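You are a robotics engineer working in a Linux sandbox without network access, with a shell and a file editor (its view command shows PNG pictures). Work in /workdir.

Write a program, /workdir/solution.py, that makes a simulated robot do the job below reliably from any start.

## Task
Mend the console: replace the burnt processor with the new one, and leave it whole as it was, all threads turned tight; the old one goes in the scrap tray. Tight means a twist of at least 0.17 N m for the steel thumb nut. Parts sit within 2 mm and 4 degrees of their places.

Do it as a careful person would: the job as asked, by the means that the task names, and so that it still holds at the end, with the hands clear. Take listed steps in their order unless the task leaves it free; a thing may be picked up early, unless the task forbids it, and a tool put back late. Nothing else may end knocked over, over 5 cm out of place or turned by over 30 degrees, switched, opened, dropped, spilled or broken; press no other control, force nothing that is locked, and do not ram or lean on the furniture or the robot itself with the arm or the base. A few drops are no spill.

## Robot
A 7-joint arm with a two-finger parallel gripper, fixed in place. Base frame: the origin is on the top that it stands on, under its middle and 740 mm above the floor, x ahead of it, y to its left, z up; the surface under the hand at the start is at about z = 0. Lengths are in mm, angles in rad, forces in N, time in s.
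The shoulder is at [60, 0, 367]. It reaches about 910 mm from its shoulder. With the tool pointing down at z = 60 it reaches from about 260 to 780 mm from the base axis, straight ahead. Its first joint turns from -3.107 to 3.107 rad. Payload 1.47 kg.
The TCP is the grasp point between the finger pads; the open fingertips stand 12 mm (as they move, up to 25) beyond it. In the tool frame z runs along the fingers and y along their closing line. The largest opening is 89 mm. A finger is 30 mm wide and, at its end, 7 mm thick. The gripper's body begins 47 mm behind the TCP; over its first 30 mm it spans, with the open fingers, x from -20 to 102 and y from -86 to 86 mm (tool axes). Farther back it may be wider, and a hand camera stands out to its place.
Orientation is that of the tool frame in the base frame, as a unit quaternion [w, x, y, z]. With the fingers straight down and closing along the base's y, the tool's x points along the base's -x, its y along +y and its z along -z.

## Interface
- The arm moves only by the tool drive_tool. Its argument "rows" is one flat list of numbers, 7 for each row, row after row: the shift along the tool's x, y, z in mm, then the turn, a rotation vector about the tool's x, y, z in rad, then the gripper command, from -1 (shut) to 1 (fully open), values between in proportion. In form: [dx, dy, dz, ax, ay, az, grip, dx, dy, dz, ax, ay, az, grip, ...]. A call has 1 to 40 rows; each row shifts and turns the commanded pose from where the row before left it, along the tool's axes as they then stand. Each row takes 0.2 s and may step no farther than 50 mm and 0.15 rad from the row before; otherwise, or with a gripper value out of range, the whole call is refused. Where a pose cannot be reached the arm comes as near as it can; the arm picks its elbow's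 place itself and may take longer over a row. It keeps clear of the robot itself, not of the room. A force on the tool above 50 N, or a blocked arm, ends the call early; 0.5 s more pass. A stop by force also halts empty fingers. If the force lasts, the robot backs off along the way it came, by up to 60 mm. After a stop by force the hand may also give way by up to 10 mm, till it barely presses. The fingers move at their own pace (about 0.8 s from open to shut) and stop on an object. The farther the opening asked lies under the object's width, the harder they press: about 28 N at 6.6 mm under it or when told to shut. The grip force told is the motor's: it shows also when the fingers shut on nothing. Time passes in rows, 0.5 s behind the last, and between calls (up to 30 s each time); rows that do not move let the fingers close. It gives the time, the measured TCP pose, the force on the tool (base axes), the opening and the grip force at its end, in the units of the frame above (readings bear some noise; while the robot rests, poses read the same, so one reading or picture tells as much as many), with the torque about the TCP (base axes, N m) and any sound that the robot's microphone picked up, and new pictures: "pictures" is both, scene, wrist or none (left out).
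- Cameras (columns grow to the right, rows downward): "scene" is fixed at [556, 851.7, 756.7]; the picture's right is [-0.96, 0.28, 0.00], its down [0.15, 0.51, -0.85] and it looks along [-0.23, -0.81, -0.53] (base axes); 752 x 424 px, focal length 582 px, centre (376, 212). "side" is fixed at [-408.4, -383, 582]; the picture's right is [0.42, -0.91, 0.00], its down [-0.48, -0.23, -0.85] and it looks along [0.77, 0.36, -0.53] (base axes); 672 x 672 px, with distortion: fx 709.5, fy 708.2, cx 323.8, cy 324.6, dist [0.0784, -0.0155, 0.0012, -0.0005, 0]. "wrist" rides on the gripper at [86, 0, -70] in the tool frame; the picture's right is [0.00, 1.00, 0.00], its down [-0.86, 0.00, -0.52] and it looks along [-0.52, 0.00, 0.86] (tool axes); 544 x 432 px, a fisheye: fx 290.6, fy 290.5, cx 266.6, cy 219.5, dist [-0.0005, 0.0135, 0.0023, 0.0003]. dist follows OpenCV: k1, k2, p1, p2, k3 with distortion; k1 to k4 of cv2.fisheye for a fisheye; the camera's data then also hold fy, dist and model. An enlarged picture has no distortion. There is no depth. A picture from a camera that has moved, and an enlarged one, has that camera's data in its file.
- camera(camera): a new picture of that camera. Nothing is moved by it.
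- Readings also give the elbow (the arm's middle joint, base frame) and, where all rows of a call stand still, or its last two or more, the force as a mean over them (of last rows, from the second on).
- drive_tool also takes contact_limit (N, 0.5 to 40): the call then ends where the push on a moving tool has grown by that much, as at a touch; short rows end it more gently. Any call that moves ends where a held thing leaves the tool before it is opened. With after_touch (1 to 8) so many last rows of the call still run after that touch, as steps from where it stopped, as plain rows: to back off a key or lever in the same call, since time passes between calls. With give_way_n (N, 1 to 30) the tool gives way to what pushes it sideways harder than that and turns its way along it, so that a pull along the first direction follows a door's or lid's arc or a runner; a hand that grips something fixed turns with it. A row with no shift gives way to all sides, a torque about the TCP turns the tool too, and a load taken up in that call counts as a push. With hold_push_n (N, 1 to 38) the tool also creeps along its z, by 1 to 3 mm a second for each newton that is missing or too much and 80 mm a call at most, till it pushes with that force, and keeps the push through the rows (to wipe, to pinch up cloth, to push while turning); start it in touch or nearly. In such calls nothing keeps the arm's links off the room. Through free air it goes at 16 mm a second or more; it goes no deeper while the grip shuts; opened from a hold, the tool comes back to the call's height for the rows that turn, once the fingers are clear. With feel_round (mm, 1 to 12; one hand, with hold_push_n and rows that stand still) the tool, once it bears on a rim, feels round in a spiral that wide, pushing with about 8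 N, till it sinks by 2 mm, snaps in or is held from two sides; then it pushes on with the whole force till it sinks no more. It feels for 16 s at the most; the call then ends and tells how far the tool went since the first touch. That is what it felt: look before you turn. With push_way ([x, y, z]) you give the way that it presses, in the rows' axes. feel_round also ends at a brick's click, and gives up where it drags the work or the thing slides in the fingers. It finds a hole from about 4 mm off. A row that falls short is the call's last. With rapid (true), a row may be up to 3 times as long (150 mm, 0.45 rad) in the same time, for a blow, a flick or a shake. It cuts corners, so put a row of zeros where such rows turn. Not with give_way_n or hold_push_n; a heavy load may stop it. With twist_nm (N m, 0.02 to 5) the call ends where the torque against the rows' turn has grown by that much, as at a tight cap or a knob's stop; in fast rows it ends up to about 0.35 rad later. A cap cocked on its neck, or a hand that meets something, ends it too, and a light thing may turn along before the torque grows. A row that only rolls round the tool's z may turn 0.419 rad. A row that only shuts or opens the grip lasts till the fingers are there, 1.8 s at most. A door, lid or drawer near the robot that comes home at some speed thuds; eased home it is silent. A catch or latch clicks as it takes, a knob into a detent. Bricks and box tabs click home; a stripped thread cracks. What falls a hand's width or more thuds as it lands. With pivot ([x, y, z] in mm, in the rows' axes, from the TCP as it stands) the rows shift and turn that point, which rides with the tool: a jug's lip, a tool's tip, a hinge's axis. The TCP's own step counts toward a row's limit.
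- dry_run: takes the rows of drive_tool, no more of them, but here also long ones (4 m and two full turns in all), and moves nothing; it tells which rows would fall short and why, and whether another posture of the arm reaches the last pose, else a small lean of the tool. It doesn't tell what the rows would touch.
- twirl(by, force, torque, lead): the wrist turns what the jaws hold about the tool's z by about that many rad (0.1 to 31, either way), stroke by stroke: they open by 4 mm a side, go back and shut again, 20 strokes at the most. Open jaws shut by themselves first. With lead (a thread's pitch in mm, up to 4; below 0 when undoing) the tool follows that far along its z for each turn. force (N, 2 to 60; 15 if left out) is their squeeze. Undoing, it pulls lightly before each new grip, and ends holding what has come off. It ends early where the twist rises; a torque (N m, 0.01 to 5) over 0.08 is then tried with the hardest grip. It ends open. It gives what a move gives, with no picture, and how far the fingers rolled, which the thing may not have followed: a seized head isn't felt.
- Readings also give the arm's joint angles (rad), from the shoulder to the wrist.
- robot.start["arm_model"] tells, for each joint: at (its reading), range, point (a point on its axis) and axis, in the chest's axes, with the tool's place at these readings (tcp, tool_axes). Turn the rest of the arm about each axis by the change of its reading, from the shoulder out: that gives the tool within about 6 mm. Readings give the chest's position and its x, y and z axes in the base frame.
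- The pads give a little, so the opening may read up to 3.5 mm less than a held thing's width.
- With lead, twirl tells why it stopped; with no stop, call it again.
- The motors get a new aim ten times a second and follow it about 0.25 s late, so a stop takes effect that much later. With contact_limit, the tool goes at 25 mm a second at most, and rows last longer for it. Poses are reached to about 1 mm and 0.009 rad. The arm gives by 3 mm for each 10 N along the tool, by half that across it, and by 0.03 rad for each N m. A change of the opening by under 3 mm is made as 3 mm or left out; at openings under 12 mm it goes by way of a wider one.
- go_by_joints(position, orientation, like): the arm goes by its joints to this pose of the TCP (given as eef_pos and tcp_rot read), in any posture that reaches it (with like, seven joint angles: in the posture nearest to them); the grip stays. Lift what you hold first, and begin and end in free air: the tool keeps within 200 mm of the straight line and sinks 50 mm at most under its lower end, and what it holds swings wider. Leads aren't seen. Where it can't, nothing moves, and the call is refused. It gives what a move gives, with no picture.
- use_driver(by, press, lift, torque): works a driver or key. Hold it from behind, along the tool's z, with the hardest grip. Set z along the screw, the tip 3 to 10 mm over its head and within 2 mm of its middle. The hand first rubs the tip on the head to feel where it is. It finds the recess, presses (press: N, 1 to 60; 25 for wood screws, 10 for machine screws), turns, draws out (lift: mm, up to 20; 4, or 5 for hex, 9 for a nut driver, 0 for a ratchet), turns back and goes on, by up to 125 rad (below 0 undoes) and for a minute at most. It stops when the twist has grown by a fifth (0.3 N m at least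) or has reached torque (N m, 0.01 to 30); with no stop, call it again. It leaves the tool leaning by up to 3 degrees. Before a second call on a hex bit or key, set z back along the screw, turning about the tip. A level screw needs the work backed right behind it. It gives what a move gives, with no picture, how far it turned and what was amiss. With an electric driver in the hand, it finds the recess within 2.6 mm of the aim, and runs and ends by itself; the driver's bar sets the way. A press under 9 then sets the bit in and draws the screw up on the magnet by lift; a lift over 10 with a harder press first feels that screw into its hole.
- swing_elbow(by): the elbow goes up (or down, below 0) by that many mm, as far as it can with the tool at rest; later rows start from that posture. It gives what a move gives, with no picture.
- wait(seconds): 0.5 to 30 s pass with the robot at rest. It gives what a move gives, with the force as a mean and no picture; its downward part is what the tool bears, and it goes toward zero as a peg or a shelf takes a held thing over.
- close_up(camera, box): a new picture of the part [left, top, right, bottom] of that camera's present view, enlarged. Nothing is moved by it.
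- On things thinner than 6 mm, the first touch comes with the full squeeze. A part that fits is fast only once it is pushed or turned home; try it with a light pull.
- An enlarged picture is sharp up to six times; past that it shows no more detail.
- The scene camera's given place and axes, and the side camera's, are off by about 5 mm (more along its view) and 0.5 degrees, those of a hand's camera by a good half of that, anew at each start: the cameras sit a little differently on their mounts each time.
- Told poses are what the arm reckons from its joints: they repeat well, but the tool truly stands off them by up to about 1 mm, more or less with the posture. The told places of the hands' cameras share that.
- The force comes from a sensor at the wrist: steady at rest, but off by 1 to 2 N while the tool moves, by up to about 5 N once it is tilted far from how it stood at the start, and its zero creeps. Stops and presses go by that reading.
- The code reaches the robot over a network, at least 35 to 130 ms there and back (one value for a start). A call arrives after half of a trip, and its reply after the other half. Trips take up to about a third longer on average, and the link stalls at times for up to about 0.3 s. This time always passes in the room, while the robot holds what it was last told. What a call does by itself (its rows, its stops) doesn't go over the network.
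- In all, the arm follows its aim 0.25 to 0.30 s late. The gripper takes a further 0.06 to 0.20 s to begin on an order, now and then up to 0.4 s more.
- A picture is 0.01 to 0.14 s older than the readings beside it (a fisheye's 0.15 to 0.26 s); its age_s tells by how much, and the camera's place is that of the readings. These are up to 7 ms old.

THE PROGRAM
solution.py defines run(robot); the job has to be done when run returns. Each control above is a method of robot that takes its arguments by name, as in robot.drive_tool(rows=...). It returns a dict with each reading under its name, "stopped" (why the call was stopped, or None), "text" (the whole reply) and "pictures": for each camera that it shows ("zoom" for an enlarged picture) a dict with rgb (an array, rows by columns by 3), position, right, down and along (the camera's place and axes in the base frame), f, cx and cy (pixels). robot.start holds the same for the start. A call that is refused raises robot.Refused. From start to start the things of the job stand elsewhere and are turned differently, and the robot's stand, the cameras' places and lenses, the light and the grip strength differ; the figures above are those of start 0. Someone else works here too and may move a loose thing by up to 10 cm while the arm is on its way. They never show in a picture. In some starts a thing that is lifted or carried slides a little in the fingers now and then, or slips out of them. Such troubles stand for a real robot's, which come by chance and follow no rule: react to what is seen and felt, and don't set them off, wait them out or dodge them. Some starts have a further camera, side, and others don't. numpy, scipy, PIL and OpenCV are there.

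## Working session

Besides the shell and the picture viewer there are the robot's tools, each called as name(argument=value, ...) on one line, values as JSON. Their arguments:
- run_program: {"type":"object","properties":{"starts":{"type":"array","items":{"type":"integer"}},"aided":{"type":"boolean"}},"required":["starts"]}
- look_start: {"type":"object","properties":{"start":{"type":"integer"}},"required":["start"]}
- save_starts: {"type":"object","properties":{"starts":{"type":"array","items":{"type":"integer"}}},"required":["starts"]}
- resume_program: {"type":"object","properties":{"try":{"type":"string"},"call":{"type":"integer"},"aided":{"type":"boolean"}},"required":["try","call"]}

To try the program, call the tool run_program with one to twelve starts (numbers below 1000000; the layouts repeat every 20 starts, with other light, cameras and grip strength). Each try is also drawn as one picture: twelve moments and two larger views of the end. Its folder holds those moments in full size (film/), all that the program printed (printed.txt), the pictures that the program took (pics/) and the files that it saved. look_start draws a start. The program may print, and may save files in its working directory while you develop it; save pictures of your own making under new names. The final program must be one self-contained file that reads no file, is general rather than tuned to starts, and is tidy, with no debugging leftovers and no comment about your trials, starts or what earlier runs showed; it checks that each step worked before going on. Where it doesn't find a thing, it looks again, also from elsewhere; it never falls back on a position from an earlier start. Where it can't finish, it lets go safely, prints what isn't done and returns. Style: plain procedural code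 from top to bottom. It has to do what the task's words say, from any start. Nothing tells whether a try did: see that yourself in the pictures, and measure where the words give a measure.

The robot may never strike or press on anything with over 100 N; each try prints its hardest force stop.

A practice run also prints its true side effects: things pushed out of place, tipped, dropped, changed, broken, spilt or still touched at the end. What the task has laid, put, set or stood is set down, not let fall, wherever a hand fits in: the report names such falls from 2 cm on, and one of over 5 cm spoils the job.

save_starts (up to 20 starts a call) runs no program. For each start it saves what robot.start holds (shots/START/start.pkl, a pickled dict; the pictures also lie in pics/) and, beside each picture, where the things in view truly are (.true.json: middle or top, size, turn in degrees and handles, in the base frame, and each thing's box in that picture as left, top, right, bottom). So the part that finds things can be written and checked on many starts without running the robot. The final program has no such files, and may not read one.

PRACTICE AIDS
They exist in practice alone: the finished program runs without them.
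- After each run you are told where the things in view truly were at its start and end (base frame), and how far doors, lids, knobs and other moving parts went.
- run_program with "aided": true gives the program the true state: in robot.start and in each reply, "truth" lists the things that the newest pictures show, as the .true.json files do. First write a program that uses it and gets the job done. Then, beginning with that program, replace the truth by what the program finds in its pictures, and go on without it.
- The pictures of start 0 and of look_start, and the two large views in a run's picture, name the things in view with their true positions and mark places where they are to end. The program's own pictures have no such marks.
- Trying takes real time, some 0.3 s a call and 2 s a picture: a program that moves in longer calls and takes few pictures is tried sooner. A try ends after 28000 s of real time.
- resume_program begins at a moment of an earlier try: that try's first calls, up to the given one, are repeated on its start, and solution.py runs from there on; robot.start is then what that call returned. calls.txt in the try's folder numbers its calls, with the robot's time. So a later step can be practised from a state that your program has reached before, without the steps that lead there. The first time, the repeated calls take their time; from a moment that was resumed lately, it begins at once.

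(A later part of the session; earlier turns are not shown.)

```bash
cd /workdir && cat src/c_edges.py src/d_shapes.py
```

```text
# ---------------------------------------------------------------- matching shapes to pictures

def line(start, end, z, contrast=0, wall=0, gap=2.5):
    """Points along a level edge, the inside to its left: x, y, z, outward normal, contrast and wall rule.

    contrast is 1 where the inside is the brighter side, -1 where it is the darker one, else 0.
    wall is 1 for an edge that counts only while its wall faces the camera, -1 only while it doesn't, else 0.
    """
    start, way = np.array(start, float), np.subtract(end, start)
    length = np.hypot(*way)
    count = max(1, int(length / gap))
    xy = start + np.outer((np.arange(count) + 1) / (count + 1), way)
    return np.hstack([xy, np.tile([z, way[1] / length, -way[0] / length, contrast, wall], (count, 1))])


def outline(corners, z, contrast=0, wall=0, gap=2.5):
    return np.vstack([line(a, b, z, contrast, wall, gap) for a, b in zip(corners, [*corners[1:], corners[0]])])


def silhouette(corners, bottom, top, contrast=0, gap=2.5):
    return np.vstack([outline(corners, top, contrast, -1, gap), outline(corners, bottom, contrast, 1, gap)])


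def rectangle(x, y, half_x, half_y):
    return [(x + half_x, y - half_y), (x + half_x, y + half_y), (x - half_x, y + half_y), (x - half_x, y - half_y)]


def ring(x, y, radius, z, contrast=0, wall=0, count=16, first=0.5):
    angle = (np.arange(count) + first) * 2 * np.pi / count
    c, s, one = np.cos(angle), np.sin(angle), np.ones(count)
    return np.column_stack([x + radius * c, y + radius * s, z * one, c, s, contrast * one, wall * one])


def edges_in_sight(view, shape, T, covers=()):
    """The indices of the shape's edge points that the view shows when the shape stands at T."""
    edges = shape["edges"]
    eye = apply(np.linalg.inv(T), camera_pose(view)[:3, 3])
    facing = np.sum((eye[:2] - edges[:, :2]) * edges[:, 3:5], 1)
    points = apply(T, edges[:, :3])
    seen = (edges[:, 6] * facing >= 0) & inside(view, project(view, points))
    return np.flatnonzero(seen & ~behind(view, points, [(shape["boxes"], T), *view["hand"], *covers]))


def gradients(rgb, blur):
    soft = cv2.GaussianBlur(rgb, (0, 0), blur)
    return cv2.Sobel(soft, -1, 1, 0) / 8, cv2.Sobel(soft, -1, 0, 1) / 8


def match_edges(view, shape, T, reach, covers=()):
    """Looks across each edge point in sight, up to reach mm, for the picture's edge."""
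    if "slopes" not in view:
        view["slopes"] = gradients(view["rgb"], 0.8)
    index = edges_in_sight(view, shape, T, covers)
    edges = shape["edges"][index]
    normal = np.column_stack([edges[:, 3:5], np.zeros(len(edges))])
    at = project(view, apply(T, edges[:, :3]))
    along = project(view, apply(T, edges[:, :3] + 0.1 * np.cross([0, 0, 1], normal))) - at
    along /= np.linalg.norm(along, axis=1, keepdims=True) + 1e-12
    across = along[:, ::-1] * [1, -1]
    outward = np.sum((project(view, apply(T, edges[:, :3] + 0.1 * normal)) - at) * across, 1) / 0.1
    across *= np.sign(outward)[:, None]
    match = dict(view=view, index=index, across=across, pixel=at, found=np.zeros(len(index), bool),
                 per_mm=np.abs(outward) + 1e-6)
    if len(index) == 0:
        return match
    span = np.maximum(reach * match["per_mm"], 1.5)[:, None]
    steps = np.arange(-np.ceil(span.max()) - 1, np.ceil(span.max()) + 1.1, 0.5)
    pixels = at[:, None] + steps[None, :, None] * across[:, None]
    gx, gy = (sum(sample(g, pixels + k * along[:, None]) for k in (-1, 0, 1)) / 3 for g in view["slopes"])
    rise = gx * across[:, None, :1] + gy * across[:, None, 1:]
    slant = gx * along[:, None, :1] + gy * along[:, None, 1:]
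    strength = np.linalg.norm(rise, axis=2)
    left, middle, right = strength[:, :-2], strength[:, 1:-1], strength[:, 2:]
    fits = (strength > 1.7 * np.linalg.norm(slant, axis=2)) & (rise.sum(2) * edges[:, 5:6] <= 0)
    peak = (middle >= left) & (middle > right) & (middle > WEAKEST_EDGE) & fits[:, 1:-1] & (np.abs(steps[1:-1]) <= span)
    merit = peak * middle / (middle + 12) * np.exp(-(steps[1:-1] / span) ** 2)
    row, best = np.arange(len(index)), merit.argmax(1)
    a, b, c = left[row, best], middle[row, best], right[row, best]
    offset = steps[best + 1] + 0.25 * (c - a) / np.maximum(2 * b - a - c, 1e-6)
    match["found"] = merit[row, best] > 0
    match["pixel"] = at + (offset * match["found"])[:, None] * across
    return match


def edge_gaps(match, shape, T):
    """How many pixels each found edge lies off the shape at T."""
    found = match["found"]
    at = project(match["view"], apply(T, shape["edges"][match["index"][found], :3]))
    return np.sum((at - match["pixel"][found]) * match["across"][found], 1)


def robust_fit(gaps, x, spread, tolerance):
    """Gauss-Newton on gaps(x), with outliers weighed down and x held near 0 by its spread."""
    x, spread = np.array(x, float), np.array(spread, float)
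    for _ in range(4):
        r = gaps(x)
        if len(r) == 0:
            break
        slopes = np.stack([(gaps(x + step) - r) / 1e-3 for step in 1e-3 * np.diag(spread)], 1)
        scale = max(tolerance, np.median(np.abs(r)))
        weight = 1 / (1 + (r / (2 * scale)) ** 2) ** 2 / (3 * scale) ** 2
        x -= spread * np.linalg.solve(slopes.T @ (slopes * weight[:, None]) + np.eye(len(x)),
                                      slopes.T @ (weight * r) + x / spread)
    return x


def agreement(view, shape, T, covers=()):
    """The share of the shape's edges in sight that the picture confirms; 0 if too few are in sight."""
    match = match_edges(view, shape, T, 0.7, covers)
    close = np.abs(edge_gaps(match, shape, T)) < np.maximum(0.5 * match["per_mm"][match["found"]], 0.9)
    return close.sum() / max(len(match["index"]), 0.25 * len(shape["edges"]))


def fit_pose(view, shape, guess, spread, covers=(), reaches=(4, 2.5, 1.5, 0.8)):
    """The shape's pose near the guess, free by the spread along and about its own axes, and its agreement.

    Blur and bevels make a thing look a little larger or smaller, so its size is left slightly free as well.
    """
    def sized(x):
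        return guess @ motion(x[:3], x[3:6]) @ np.diag([1 + x[6], 1 + x[6], 1, 1])

    x = np.zeros(7)
    for reach in reaches:
        match = match_edges(view, shape, sized(x), reach, covers)
        x = robust_fit(lambda x: edge_gaps(match, shape, sized(x)), x, (*spread, 0.15 / shape["radius"]), 0.3)
    return guess @ motion(x[:3], x[3:6]), agreement(view, shape, sized(x), covers)


def edge_field(view, frame, half, step, z):
    """The picture's edges as seen from above on the level z: two planes for their line, two for their brighter side."""
    rgb, seen = top_view(view, frame, half, step / 2, z)
    gx, gy = (g[::2, ::2] * 2 / step for g in gradients(rgb, 1.3))
    energy = np.sum(gx * gx + gy * gy, 2) + 25
    planes = [np.sum(gx * gx - gy * gy, 2) / energy, np.sum(2 * gx * gy, 2) / energy,
              gx.sum(2) / np.sqrt(3 * energy), gy.sum(2) / np.sqrt(3 * energy)]
    return [(plane * seen[::2, ::2]).astype(np.float32) for plane in planes]


def shifted_sum(planes, offsets, weights, margin):
    """For each cell inside the margin, the weighted sum of the planes at these offsets from it."""
    size = len(planes[0]) - 2 * margin
    total = np.zeros((size, size), np.float32)
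    for (col, row), shares in zip(np.round(offsets).astype(int) + margin, weights):
        for plane, share in zip(planes, shares):
            if share:
                cv2.scaleAdd(plane[row:row + size, col:col + size], float(share), total, total)
    return total


def scan(view, shape, frame, reach, yaws, count=4):
    """The likeliest level poses of the shape within reach of the frame, turned from it by one of the yaws."""
    step = 1.0 if reach <= 60 else 2.0 if reach <= 350 else 4.0
    edges = shape["edges"][shape["edges"][:, 6] <= 0]
    edges = edges[np.random.default_rng(0).permutation(len(edges))[:110]]
    level = np.round(edges[:, 2] / 3)
    groups = [edges[level == k] for k in np.unique(level) if np.mean(level == k) > 0.08]
    margin = int(shape["radius"] / step + 2)
    reach = step * np.ceil(reach / step)
    half = (reach + margin * step,) * 2
    fields = [edge_field(view, frame, half, step, frame[2, 3] + group[:, 2].mean()) for group in groups]
    hues = []
    for colour, spots in shape["colours"]:
        rgb, seen = top_view(view, frame, half, step, frame[2, 3] + spots[:, 2].mean())
        hues.append((has_colour(rgb, colour) & seen).astype(np.float32))
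    scores = []
    for yaw in yaws:
        turn, score = pose([0, 0, 0], yaw)[:2, :2].T, 0
        for group, field in zip(groups, fields):
            (nx, ny), contrast = (group[:, 3:5] @ turn).T, group[:, 5]
            weights = np.column_stack([nx * nx - ny * ny, 2 * nx * ny, -contrast * nx, -contrast * ny])
            weights /= (1 + 0.5 * np.abs(contrast[:, None])) * sum(map(len, groups))
            score += shifted_sum(field, group[:, :2] @ turn / step, weights, margin)
        for (_, spots), hue in zip(shape["colours"], hues):
            score *= 0.2 + 0.8 * shifted_sum([hue], spots[:, :2] @ turn / step, np.ones((len(spots), 1)), margin) / len(spots)
        scores.append(score)
    best, turned = np.max(scores, 0), np.argmax(scores, 0)
    poses = []
    for _ in range(count):
        _, top, _, (col, row) = cv2.minMaxLoc(best)
        if top < 0.05:
            break
        poses.append(frame @ pose([col * step - reach, row * step - reach, 0], yaws[turned[row, col]]))
        cv2.circle(best, (col, row), 4, 0, -1)
    return poses
# ---------------------------------------------------------------- the shapes of things
# A shape's origin is under its middle. Its boxes (x, y and z ranges) tell what it hides.

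def tip_length(opening):
    """How far the fingertips stand beyond the TCP; they swing on links of 55 mm."""
    return np.sqrt(55 ** 2 - (opening / 2 - 8.9) ** 2) - 30.0


def hand_boxes(opening):
    """Boxes round the fingers and the gripper's body, in the tool frame."""
    y, z = opening / 2, tip_length(opening)
    right = np.array([[-16, 16, y - 0.5, y + 9, z - 22, z], [-16, 16, y - 0.5, y + 14, z - 40, z - 20],
                      [-17, 17, y - 0.5, y + 24, z - 60, z - 38], [-18, 18, y - 3, 90, -60, z - 54]])
    left = right[:, [0, 1, 3, 2, 4, 5]] * [1, 1, -1, -1, 1, 1]
    return np.vstack([right, left, [[-40, 36, -70, 70, -120, -56]]])


def make_shape(edges, boxes, colours, period, keyed=False):
    """colours are pairs of a colour and spots that have it; period is the least turn that leaves its outline alike."""
    edges = np.vstack(edges)
    return dict(edges=edges, boxes=np.array(boxes, float), period=period, keyed=keyed, levels=(0,),
                radius=np.hypot(edges[:, 0], edges[:, 1]).max(),
                colours=[(colour, np.array(spots, float)) for colour, spots in colours])


def console_shape():
    """The origin is midway between the studs, x runs along them, and the socket's key is at +x, +y."""
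    edges = [outline(rectangle(0, -14, 111.8, 74.85), 24.3, -1, gap=6),
             outline(rectangle(0, -14, 109.9, 72.95), 16.4, 1, gap=6),
             outline(rectangle(54.9, -67.25, 44.8, 14.85), 29, 1, gap=3),
             outline(rectangle(-55, -73.9, 36, 1.1), 28.3, 1, gap=5),
             outline([(31.05, 31.05), (14.9, 31.05), (31.05, 14.9)], 16.4, 1, gap=1.5)]
    boxes = [[-115, 115, 61, 64, 0, 24], [-115, 115, -92, -89, 0, 24], [112, 115, -92, 64, 0, 24],
             [-115, -112, -92, 64, 0, 24], [10, 100, -82, -52, 16, 29], [-96, -14, -79, -69, 16, 28]]
    for side in (1, -1):
        edges += [silhouette(rectangle(side * 87.9, y, 10.35, 3), 16.4, 18.9, -1) for y in range(-20, 37, 14)]
        edges += [ring(side * 102.9, y, 2.45, 17.35, 1, -1, 10) for y in (52, -79.9)]
        edges += [outline(ring(side * STUD_X, 0, 6, 0, count=12, first=0)[::2, :2], 28.6, 1, gap=1.5),
                  ring(side * STUD_X, 0, 1.3, STUD_TOP, count=8)]
        boxes.append([side * STUD_X - 2.6, side * STUD_X + 2.6, -2.6, 2.6, 16, STUD_TOP - 1])
    board = [(x, y, 16.4) for x in (-90, -70, -45, 45, 70, 90) for y in (-38, 46)]
    return make_shape(edges, boxes, [("green", board)], 2 * np.pi)


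def fan_shape():
    half = [(40, -9), (66, -9), (66, 9), (40, 9), (25, 25), (-25, 25)]
    corners = half + [(-x, -y) for x, y in half]
    edges = [outline(corners, 15, wall=-1, gap=2), ring(0, 0, 22.75, 15, -1, count=32)]
    edges += [line(corners[i], corners[i + 1], 11.9, wall=1, gap=2) for i in (0, 1, 2, 6, 7, 8)]
    edges += [ring(x, 0, 3, 15, count=12) for x in (STUD_X, -STUD_X)]
    edges += [ring(0, 0, r + 0.8 * side, 14.9, side, count=12) for r in (6.95, 12.45, 17.9) for side in (1, -1)]
    boxes = [[-66, 66, -9, 9, 12, 14.5], [-25, 25, -25, 25, 0, 14.5], [-33, 33, -17, 17, 12, 14.5]]
    blue = [(i * x, k * y, 15) for x, y in ((30, 5), (28, 13), (21, 20), (38, 4), (46, 4)) for i in (1, -1) for k in (1, -1)]
    return make_shape(edges, boxes, [("blue", blue)], np.pi)


def sink_shape():
    edges, boxes = [], [[-26, 26, -26, 26, 0, 25.2]]
    for side in (1, -1):
        ear = side * np.array([(26, -8), (64, -8), (64, 8), (26, 8)])
        edges += [ring(side * STUD_X, 0, 6.45, 37, count=24), ring(side * STUD_X, 0, 3.45, 37, -1)]
        edges += [line(ear[i], ear[i + 1], 3.6) for i in range(3)]
        edges += [line((x + 0.7 * side, -26 * side), (x + 0.7 * side, 26 * side), 25.55, 1, gap=10)
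                  for x in np.linspace(-25.5, 25.5, 13)]
        boxes += [[side * STUD_X - 6, side * STUD_X + 6, -6, 6, 0, 36.5], [*sorted(ear[:2, 0]), -7.5, 7.5, 0, 3]]
    return make_shape(edges, boxes, [], np.pi)


def nut_shape():
    edges = [ring(0, 0, 12.17, 13, count=48), ring(0, 0, 12.17, 4.25, wall=1, count=48), ring(0, 0, 2.72, 13, -1, count=20)]
    boxes = [[-8.5, 8.5, -8.5, 8.5, 0, 13], [-11.5, 11.5, -3.5, 3.5, 4, 13], [-3.5, 3.5, -11.5, 11.5, 4, 13]]
    return make_shape(edges, boxes, [("grey", ring(0, 0, 7.5, 13)[:, :3])], 0)


def processor_shape(body_colour):
    """The cut corner with its gold mark is at +x, +y."""
    edges = [silhouette([(21.95, -21.95), (21.95, 16), (16, 21.95), (-21.95, 21.95), (-21.95, -21.95)], 3.9, 7.8, gap=2),
             outline(rectangle(0, 0, 12.8, 12.8), 9, gap=2),
             outline([(20.5, 8.9), (20.5, 17.3), (17.3, 20.5), (8.9, 20.5)], 8.1, 1, gap=1.2)]
    return make_shape(edges, [[-21, 21, -21, 21, 4, 7.5]], [(body_colour, ring(0, 0, 18.5, 8, count=4, first=0)[:, :3])], np.pi / 2, True)


def tray_shape():
    edges = [silhouette(rectangle(0, 0, 45.2, 45.2), 0, 21.5, gap=4), outline(rectangle(0, 0, 42.2, 42.2), 21.5, -1, gap=4)]
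    return make_shape(edges, [[-45, 45, -45, 45, 0, 3]], [("red", outline(rectangle(0, 0, 36, 36), 15, gap=15)[:, :3])], np.pi / 2)


def whole_shape(console, fan):
    """The console with the fan on it, as it shows from afar."""
    lift = np.array([0, 0, 55, 0, 0, 0, 0])
    edges = [console["edges"][np.abs(console["edges"][:, :2]).max(1) > 60], fan["edges"][:150] + lift]
    colours = console["colours"] + [(colour, spots + lift[:3]) for colour, spots in fan["colours"]]
    return make_shape(edges, [*console["boxes"], [-26, 26, -26, 26, 16, 69]], colours, 2 * np.pi)


# seat: the place in the console; hold: the TCP's height over the origin in a grasp; width: across the fingers;
# entry: how far over the seat the part first meets its studs or socket; half: the room that it needs on the bench;
# levels: the heights at which it may rest (bench, tray floor, foam pad)
NUT = dict(nut_shape(), hold=28.0, width=24.5, entry=13.0, half=(32, 40))
PROCESSOR = dict(seat=pose([0, 0, 20]), hold=24.0, width=44.0, entry=4.0, half=(45, 50))
THINGS = {"console": console_shape(),
          "tray": tray_shape(),
          "first nut": dict(NUT, seat=pose([STUD_X, 0, 70])),
          "second nut": dict(NUT, seat=pose([-STUD_X, 0, 70])),
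          "fan": dict(fan_shape(), seat=pose([0, 0, 55]), hold=25.5, width=50.0, entry=16.0, half=(76, 54)),
          "heat sink": dict(sink_shape(), seat=pose([0, 0, 29]), hold=31.0, width=52.0, entry=54.0, half=(76, 54)),
          "burnt processor": dict(processor_shape("brown"), levels=(0, 4), **PROCESSOR),
          "new processor": dict(processor_shape("purple"), levels=(0, 10), **PROCESSOR)}
NUTS = ("first nut", "second nut")
WHOLE_CONSOLE = whole_shape(THINGS["console"], THINGS["fan"])
```

```bash
cd /workdir && cat src/e_arm.py src/f_look.py
```

```text
# ---------------------------------------------------------------- moving the arm

def hand_pose(xyz, heading, lean=0.0):
    """The fingers down, the camera's side toward the heading; lean swings the fingertips that way."""
    return pose(xyz, heading) @ motion(turn=[np.pi, 0, 0]) @ motion(turn=[0, lean, 0])


def heading_of(tool):
    return np.arctan2(tool[0, 1], -tool[1, 1])


def lean_of(tool):
    return np.arctan2(tool[2, 0], -tool[2, 2])


def polar(point):
    """Radius and bearing about the arm's first joint."""
    x, y = point[0] - SHOULDER[0], point[1] - SHOULDER[1]
    return np.hypot(x, y), np.arctan2(y, x)


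def from_polar(radius, bearing, z):
    return np.array([SHOULDER[0] + radius * np.cos(bearing), SHOULDER[1] + radius * np.sin(bearing), z])


def roll_of(tool):
    """The last joint's angle at this pose, with the elbow up."""
    return wrap(polar(tool[:3, 3])[1] - heading_of(tool))


def in_reach(tool):
    """Whether the wrist joint, which is 247 mm behind the TCP and 76 mm off the tool's axis, is in the arm's span."""
    way, along = apply(tool, [0, 0, -247]) - SHOULDER, tool[:3, 2]
    return np.hypot(way @ along, np.linalg.norm(np.cross(way, along)) - 76) < 644


def note(reply):
    w, x, y, z = reply["tcp_rot"]
    STATE["tool"] = motion(reply["eef_pos"], Rotation.from_quat([x, y, z, w]).as_rotvec())
    STATE["width"], STATE["joints"] = reply["grip_width"], reply["joint angles"]
    return reply


def grip_command():
    return float(np.clip(2 * STATE["opening"] / FULL_OPENING - 1, -1, 1))


def drive(robot, targets, step=45.0, **options):
    """Moves the tool in straight lines through the poses; tells whether it got there."""
    rows, passed = [], [STATE["aim"]]
    for target in targets:
        shift = target[:3, 3] - passed[-1][:3, 3]
        turn = Rotation.from_matrix(passed[-1][:3, :3].T @ target[:3, :3]).as_rotvec()
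        count = int(max(np.linalg.norm(shift) / step, np.linalg.norm(turn) / 0.14)) + 1
        for _ in range(count):
            row = np.r_[passed[-1][:3, :3].T @ shift, turn] / count
            rows.append([*map(float, row), grip_command()])
            passed.append(passed[-1] @ motion(row[:3], row[3:]))
    for first in range(0, len(rows), 40):
        reply = note(robot.drive_tool(rows=sum(rows[first:first + 40], []), **options))
        if reply["stopped"] or any(key.startswith("out of reach") for key in reply):
            STATE["aim"] = STATE["tool"]
            return False
    STATE["aim"] = passed[-1]
    return True


def stand(robot, rows=2, **options):
    """Rows that do not move: the fingers go to their opening, or the tool pushes as the options ask."""
    reply = note(robot.drive_tool(rows=[0, 0, 0, 0, 0, 0, grip_command()] * rows, **options))
    if options or reply["stopped"]:
        STATE["aim"] = STATE["tool"]


def set_fingers(robot, opening):
    STATE["opening"] = opening
    stand(robot, 1)


def rise(robot, height):
    if STATE["aim"][2, 3] < height - 1:
        drive(robot, [raised(STATE["aim"], height - STATE["aim"][2, 3])], 30)


def travel(robot, target, height):
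    """Goes up to the height, round the base to above the target, and down to it; tells whether it got there."""
    height = max(height, target[2, 3], STATE["aim"][2, 3])
    start = STATE["aim"]
    roll = STATE["joints"][6] + wrap(roll_of(start) - STATE["joints"][6])
    a = np.array([*polar(start[:3, 3]), roll, lean_of(start)])
    b = np.array([*polar(target[:3, 3]), roll_of(target), lean_of(target)])
    count = int(max(np.hypot(b[0] - a[0], max(a[0], b[0]) * (b[1] - a[1])) / 43, np.abs(b - a)[1:].sum() / 0.135)) + 1
    way = [hand_pose(from_polar(radius, bearing, height), bearing - roll, lean)
           for radius, bearing, roll, lean in np.linspace(a, b, count + 1)]
    return drive(robot, [*way, target])


def line_up(robot, target):
    """Brings the measured pose onto a target close by; the arm heeds small corrections only as part of a move."""
    drive(robot, [target], 15)
    for _ in range(4):
        note(robot.wait(seconds=0.5))
        turn = Rotation.from_matrix(target[:3, :3] @ STATE["tool"][:3, :3].T).as_rotvec()
        if distance(target, STATE["tool"]) < 0.35 and abs(turn[2]) < 0.005:
            break
        aim = motion(turn=0.8 * turn) @ STATE["aim"]
        aim[:3, 3] = STATE["aim"][:3, 3] + 0.8 * (target[:3, 3] - STATE["tool"][:3, 3])
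        drive(robot, [raised(aim, 3), aim])


def lower(robot, by, limit, step=4.0):
    """Goes straight down till a touch; tells how far short of the whole way it stopped."""
    goal = STATE["tool"][2, 3] - by
    drive(robot, [raised(STATE["aim"], -by)], step, contact_limit=limit)
    return STATE["tool"][2, 3] - goal


def raise_elbow(robot):
    """Brings the arm into its plain posture, with the elbow up."""
    if abs(STATE["joints"][2]) < 0.3:
        return
    aim = STATE["aim"]
    x, y, z, w = map(float, Rotation.from_matrix(aim[:3, :3]).as_quat())
    plain = [float(polar(aim[:3, 3])[1]), -0.2, 0.0, 2.1, 0.0, 1.1, float(roll_of(aim))]
    try:
        note(robot.go_by_joints(position=aim[:3, 3].tolist(), orientation=[w, x, y, z], like=plain))
    except robot.Refused:
        note(robot.swing_elbow(by=300))

# ---------------------------------------------------------------- finding things

def place_of(name):
    """Where a thing is thought to be: in the hand, on its seat or on its own."""
    if name == STATE["held"]:
        return STATE["tool"] @ STATE["in_hand"]
    if name in STATE["seated"]:
        return STATE["places"]["console"] @ THINGS[name]["seat"]
    return STATE["places"][name]


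def others(name):
    """The known things but this one, as pairs of shape and pose."""
    return [(THINGS[other], place_of(other)) for other in STATE["places"] if other != name]


def covers_for(name):
    return [(shape["boxes"], T) for shape, T in others(name)]


def hand_view(picture):
    return dict(make_view(picture, True), hand=[(hand_boxes(STATE["width"]), STATE["tool"])])


def look_wide(robot):
    note(robot.wait(seconds=0.5))
    return hand_view(robot.camera(camera="wrist")["pictures"]["wrist"])


def look_at(robot, shape, T, margin=12.0):
    """An enlarged picture of the hand camera round the shape at T."""
    note(robot.wait(seconds=0.5))
    lens = dict(STATE["lens"], told=STATE["tool"] @ STATE["mount"])
    points = apply(T, shape["edges"][::3, :3])
    pixels = project(lens, np.vstack([points + margin * step for step in np.vstack([np.eye(3)[:2], -np.eye(3)[:2]])]))
    low, high = (np.clip(corner, (70, 8), (470, 408)) for corner in (pixels.min(0), pixels.max(0)))
    half = np.clip((high - low).max() / 2, 45, 175)
    middle = np.clip((low + high) / 2, half, np.array(lens["rgb"].shape[1::-1]) - half)
    box = [int(x) for x in (*(middle - half), *(middle + half))]
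    return hand_view(robot.close_up(camera="wrist", box=box)["pictures"]["zoom"])


def colour_share(view, shape, T):
    """The least share of a colour's spots in sight that have that colour."""
    shares = [1.0]
    for colour, spots in shape["colours"]:
        points = apply(T, spots)
        pixels = project(view, points)
        pixels = pixels[inside(view, pixels) & ~behind(view, points, view["hand"])].astype(int)
        shares.append(has_colour(view["rgb"], colour)[pixels[:, 1], pixels[:, 0]].mean() if len(pixels) else 0.0)
    return min(shares)


def turns_of(shape):
    """The yaws at which the shape is sought."""
    return np.arange(0, shape["period"], max(3.5 / shape["radius"], 0.05)) if shape["period"] else np.zeros(1)


def best_fit(view, shape, guesses, spread, covers):
    """The pose near one of the guesses that the picture confirms best, or None."""
    fits = [fit_pose(view, shape, T, spread, covers) for T in guesses]
    fits = [(T, share) for T, share in fits if share > 0.6 and colour_share(view, shape, T) > 0.4]
    return max(fits, key=lambda fit: fit[1])[0] if fits else None


def at_rest(view, shape, T, covers):
    """The pose made exact by the level that the thing lies on, where the picture bears that out."""
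    ray = T[:3, 3] - camera_pose(view)[:3, 3]
    drop = min((level - T[2, 3] for level in shape["levels"]), key=abs)
    if abs(drop) > 0.03 * abs(ray[2]):
        return T
    guess = pose(T[:3, 3] + ray * drop / ray[2], yaw_of(T))
    flat, share = fit_pose(view, shape, guess, (2, 2, 0.05, 0.001, 0.001, 0.03), covers, (2, 1.5, 0.8))
    return flat if share > agreement(view, shape, T, covers) - 0.15 else T


def sight(robot, name, guess, reach, spread=LOOSE):
    """Looks from where the hand is for a thing within reach of the guess; gives its pose or None."""
    shape, covers = THINGS[name], covers_for(name)
    view = look_at(robot, shape, guess, reach)
    T, share = fit_pose(view, shape, guess, spread, covers)
    if share < 0.8 or shape["keyed"] or colour_share(view, shape, T) < 0.4:
        yaws = np.linspace(-0.4, 0.4, 21) if name == "console" else wrap(turns_of(shape), shape["period"] or 1)
        guesses = [T, *scan(view, shape, guess, reach, yaws, 3)]
        quarters = range(4 if shape["keyed"] else 1)
        T = best_fit(view, shape, [T @ pose([0, 0, 0], k * np.pi / 2) for T in guesses for k in quarters], spread, covers)
    return T if T is None or name == "console" else at_rest(view, shape, T, covers)


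def levelled(T):
    return pose(T[:3, 3], yaw_of(T))


def viewpoint(point, heading, height):
    """A pose in reach from which the hand camera sees the point."""
    radius, bearing = polar(point)
    lean = np.clip((radius - 680) / 250, 0, 0.7)
    if lean > 0 or abs(wrap(bearing - heading)) > 2.2:
        heading = bearing
    return hand_pose(from_polar(np.clip(radius, 200 if height < 200 else 280, 690), bearing, height), heading, lean)


def find_console(robot):
    """Takes the fixed cameras' word for where the console is, and looks there from above."""
    views = [make_view(picture, camera == "wrist") for camera, picture in robot.start["pictures"].items()]
    for attempt in range(4):
        fits = [fit_pose(view, WHOLE_CONSOLE, T, (8, 8, 5, 0.01, 0.01, 0.08), reaches=(8, 5, 3, 2)) for view in views
                for T in scan(view, WHOLE_CONSOLE, pose([*SHOULDER[:2], 0]), 720, np.arange(0, 2 * np.pi, 0.1), 3)]
        for guess, _ in sorted(fits, key=lambda fit: -fit[1])[:2]:
            travel(robot, viewpoint(guess[:3, 3], yaw_of(guess), OVERVIEW_HEIGHT + 40), OVERVIEW_HEIGHT + 70)
            raise_elbow(robot)
            view = look_at(robot, WHOLE_CONSOLE, guess, 100)
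            guesses = scan(view, WHOLE_CONSOLE, pose([*guess[:2, 3], 0]), 180, np.arange(0, 2 * np.pi, 0.05))
            T = best_fit(view, WHOLE_CONSOLE, guesses, (5, 5, 3, 0.005, 0.005, 0.05), ())
            if T is not None:
                return pose([*T[:2, 3], 0], yaw_of(T))
        radius, bearing = polar(STATE["aim"][:3, 3])
        travel(robot, viewpoint(from_polar(350, bearing + 0.5 * (-1) ** attempt, 0), bearing, 420), 420)
        views = [look_wide(robot)] + [make_view(robot.camera(camera=camera)["pictures"][camera], False)
                                      for camera in robot.start["pictures"] if camera != "wrist"]
    raise Stuck("the console was not found")


def track_console(robot):
    """Measures the console anew from where the hand is; tells whether it is where it was thought to be."""
    before = STATE["places"]["console"]
    T = sight(robot, "console", before, 15, (3, 3, 0.5, 0.002, 0.002, 0.03))
    if T is None:
        T = sight(robot, "console", before, 120, (3, 3, 1, 0.003, 0.003, 0.05))
    if T is None:
        T = search(robot, "console")
    STATE["places"]["console"] = levelled(T)
    return distance(T, before) < 6 and abs(wrap(yaw_of(T) - yaw_of(before))) < 0.1


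def calibrate(robot):
    """Finds how the hand camera sits on its mount, from views of the console with the hand turned several ways."""
    for _ in range(3):
        console, views = STATE["places"]["console"], []
        for height, turn in ((230, 0.0), (160, -2.0), (160, 0.9), (160, 0.0)):
            travel(robot, viewpoint(console[:3, 3], yaw_of(console) + turn, height), height)
            views.append(look_at(robot, THINGS["console"], console))
        parts = [(name, np.linalg.inv(console) @ place_of(name)) for name in ("console", "fan", *NUTS)]
        x = np.zeros(9)

        def placed(x):
            STATE["mount_error"] = motion(x[:3], x[3:6])
            return console @ pose([x[6], x[7], 0], x[8])

        for reach in (7, 5, 3, 2, 1, 0.8):
            STATE["places"]["console"] = placed(x)
            matches = [(match_edges(view, THINGS[name], place_of(name), reach, covers_for(name)), THINGS[name], seat)
                       for view in views for name, seat in parts]
            x = robust_fit(lambda x: np.concatenate([edge_gaps(match, shape, placed(x) @ seat)
                                                     for match, shape, seat in matches]),
                           x, (3, 3, 3, 0.006, 0.006, 0.006, 6, 6, 0.03), 0.3)
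        STATE["places"]["console"] = placed(x)
        if all(agreement(view, THINGS["console"], placed(x), covers_for("console")) > 0.7 for view in views):
            return
        STATE["mount_error"] = np.eye(4)
        track_console(robot)
    raise Stuck("the hand camera could not be calibrated")


def spot_in(robot, view, name, centre):
    """Seeks a thing in a wide picture and checks each likely place in an enlarged one; gives its pose or None."""
    shape = THINGS[name]
    twins = [STATE["places"][other] for other in NUTS if name in NUTS and other != name and other not in STATE["seated"]]
    for level in (0,) if name in ("console", "tray") else (3, 18):
        for guess in scan(view, shape, pose([*centre[:2], level], yaw_of(place_of("console"))), 330, turns_of(shape)):
            if colour_share(view, shape, guess) < 0.3 or fit_pose(view, shape, guess, LOOSE)[1] < 0.35:
                continue
            T = sight(robot, name, guess, 12)
            if T is not None and all(distance(T, twin) > 15 for twin in twins):
                if name in STATE["places"] and shape["period"] == np.pi:
                    T = T @ pose([0, 0, 0], np.pi * round((yaw_of(STATE["places"][name]) - yaw_of(T)) / np.pi))
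                return T
    return None


def lookouts():
    """Points round the console from above which the whole work place is seen."""
    return apply(place_of("console"), [(190, 60, 0), (-120, 60, 0), (40, 190, 0), (-300, 20, 0), (230, -40, 0), (0, 0, 0)])


def search(robot, name):
    """Looks for a thing from several places, first where it was last."""
    last = [STATE["places"][name][:3, 3]] if name in STATE["places"] else []
    for point in [*last, *lookouts()]:
        travel(robot, viewpoint(point, yaw_of(place_of("console")), 230), 230)
        T = spot_in(robot, look_wide(robot), name, point)
        if T is not None:
            return T
    raise Stuck(f"the {name} was not found")


def bench_in(view):
    """Which cells of the bench's map the picture shows bare, and which it shows at all."""
    half, frame = (MAP_HALF, MAP_HALF), STATE["map_frame"]
    rgb, seen = top_view(dict(view, hand=view["hand"] + covers_for(None) if STATE["held"] else view["hand"]),
                         frame, half, MAP_STEP, 0)
    gx, gy = gradients(np.log(rgb + 10), 0.8)
    smooth = np.hypot(gx, gy).max(2) < 0.03
    grey = (rgb.min(2) > 0.86 * rgb.max(2)) & (rgb.mean(2) > 70) & (rgb.mean(2) < 200)
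    seen &= np.linalg.norm(grid_points(frame, half, MAP_STEP, 0) - camera_pose(view)[:3, 3], axis=2) < 2 * view["told"][2, 3]
    seen = cv2.erode(seen.astype(np.uint8), np.ones((5, 5), np.uint8)) > 0
    return smooth & grey & seen, seen


def survey(robot):
    """Maps the bare bench round the console and finds the tray and the new processor."""
    STATE["map_frame"], bare = place_of("console"), False
    for point in lookouts()[:3]:
        travel(robot, viewpoint(point, yaw_of(place_of("console")), OVERVIEW_HEIGHT), OVERVIEW_HEIGHT)
        view = look_wide(robot)
        bare = bare | bench_in(view)[0]
        for name in ("new processor", "tray"):
            T = None if name in STATE["places"] else spot_in(robot, view, name, point)
            if T is not None:
                STATE["places"][name] = levelled(T)
    for name in ("new processor", "tray"):
        if name not in STATE["places"]:
            STATE["places"][name] = levelled(search(robot, name))
    _, patches = cv2.connectedComponents(cv2.morphologyEx(bare.astype(np.uint8), cv2.MORPH_OPEN, np.ones((5, 5), np.uint8)))
    rim = np.round((outline(rectangle(0, -14, 135, 98), 0)[:, :2] + MAP_HALF) / MAP_STEP).astype(int)
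    STATE["bench"] = np.isin(patches, patches[rim[:, 1], rim[:, 0]]) & (patches > 0)
```

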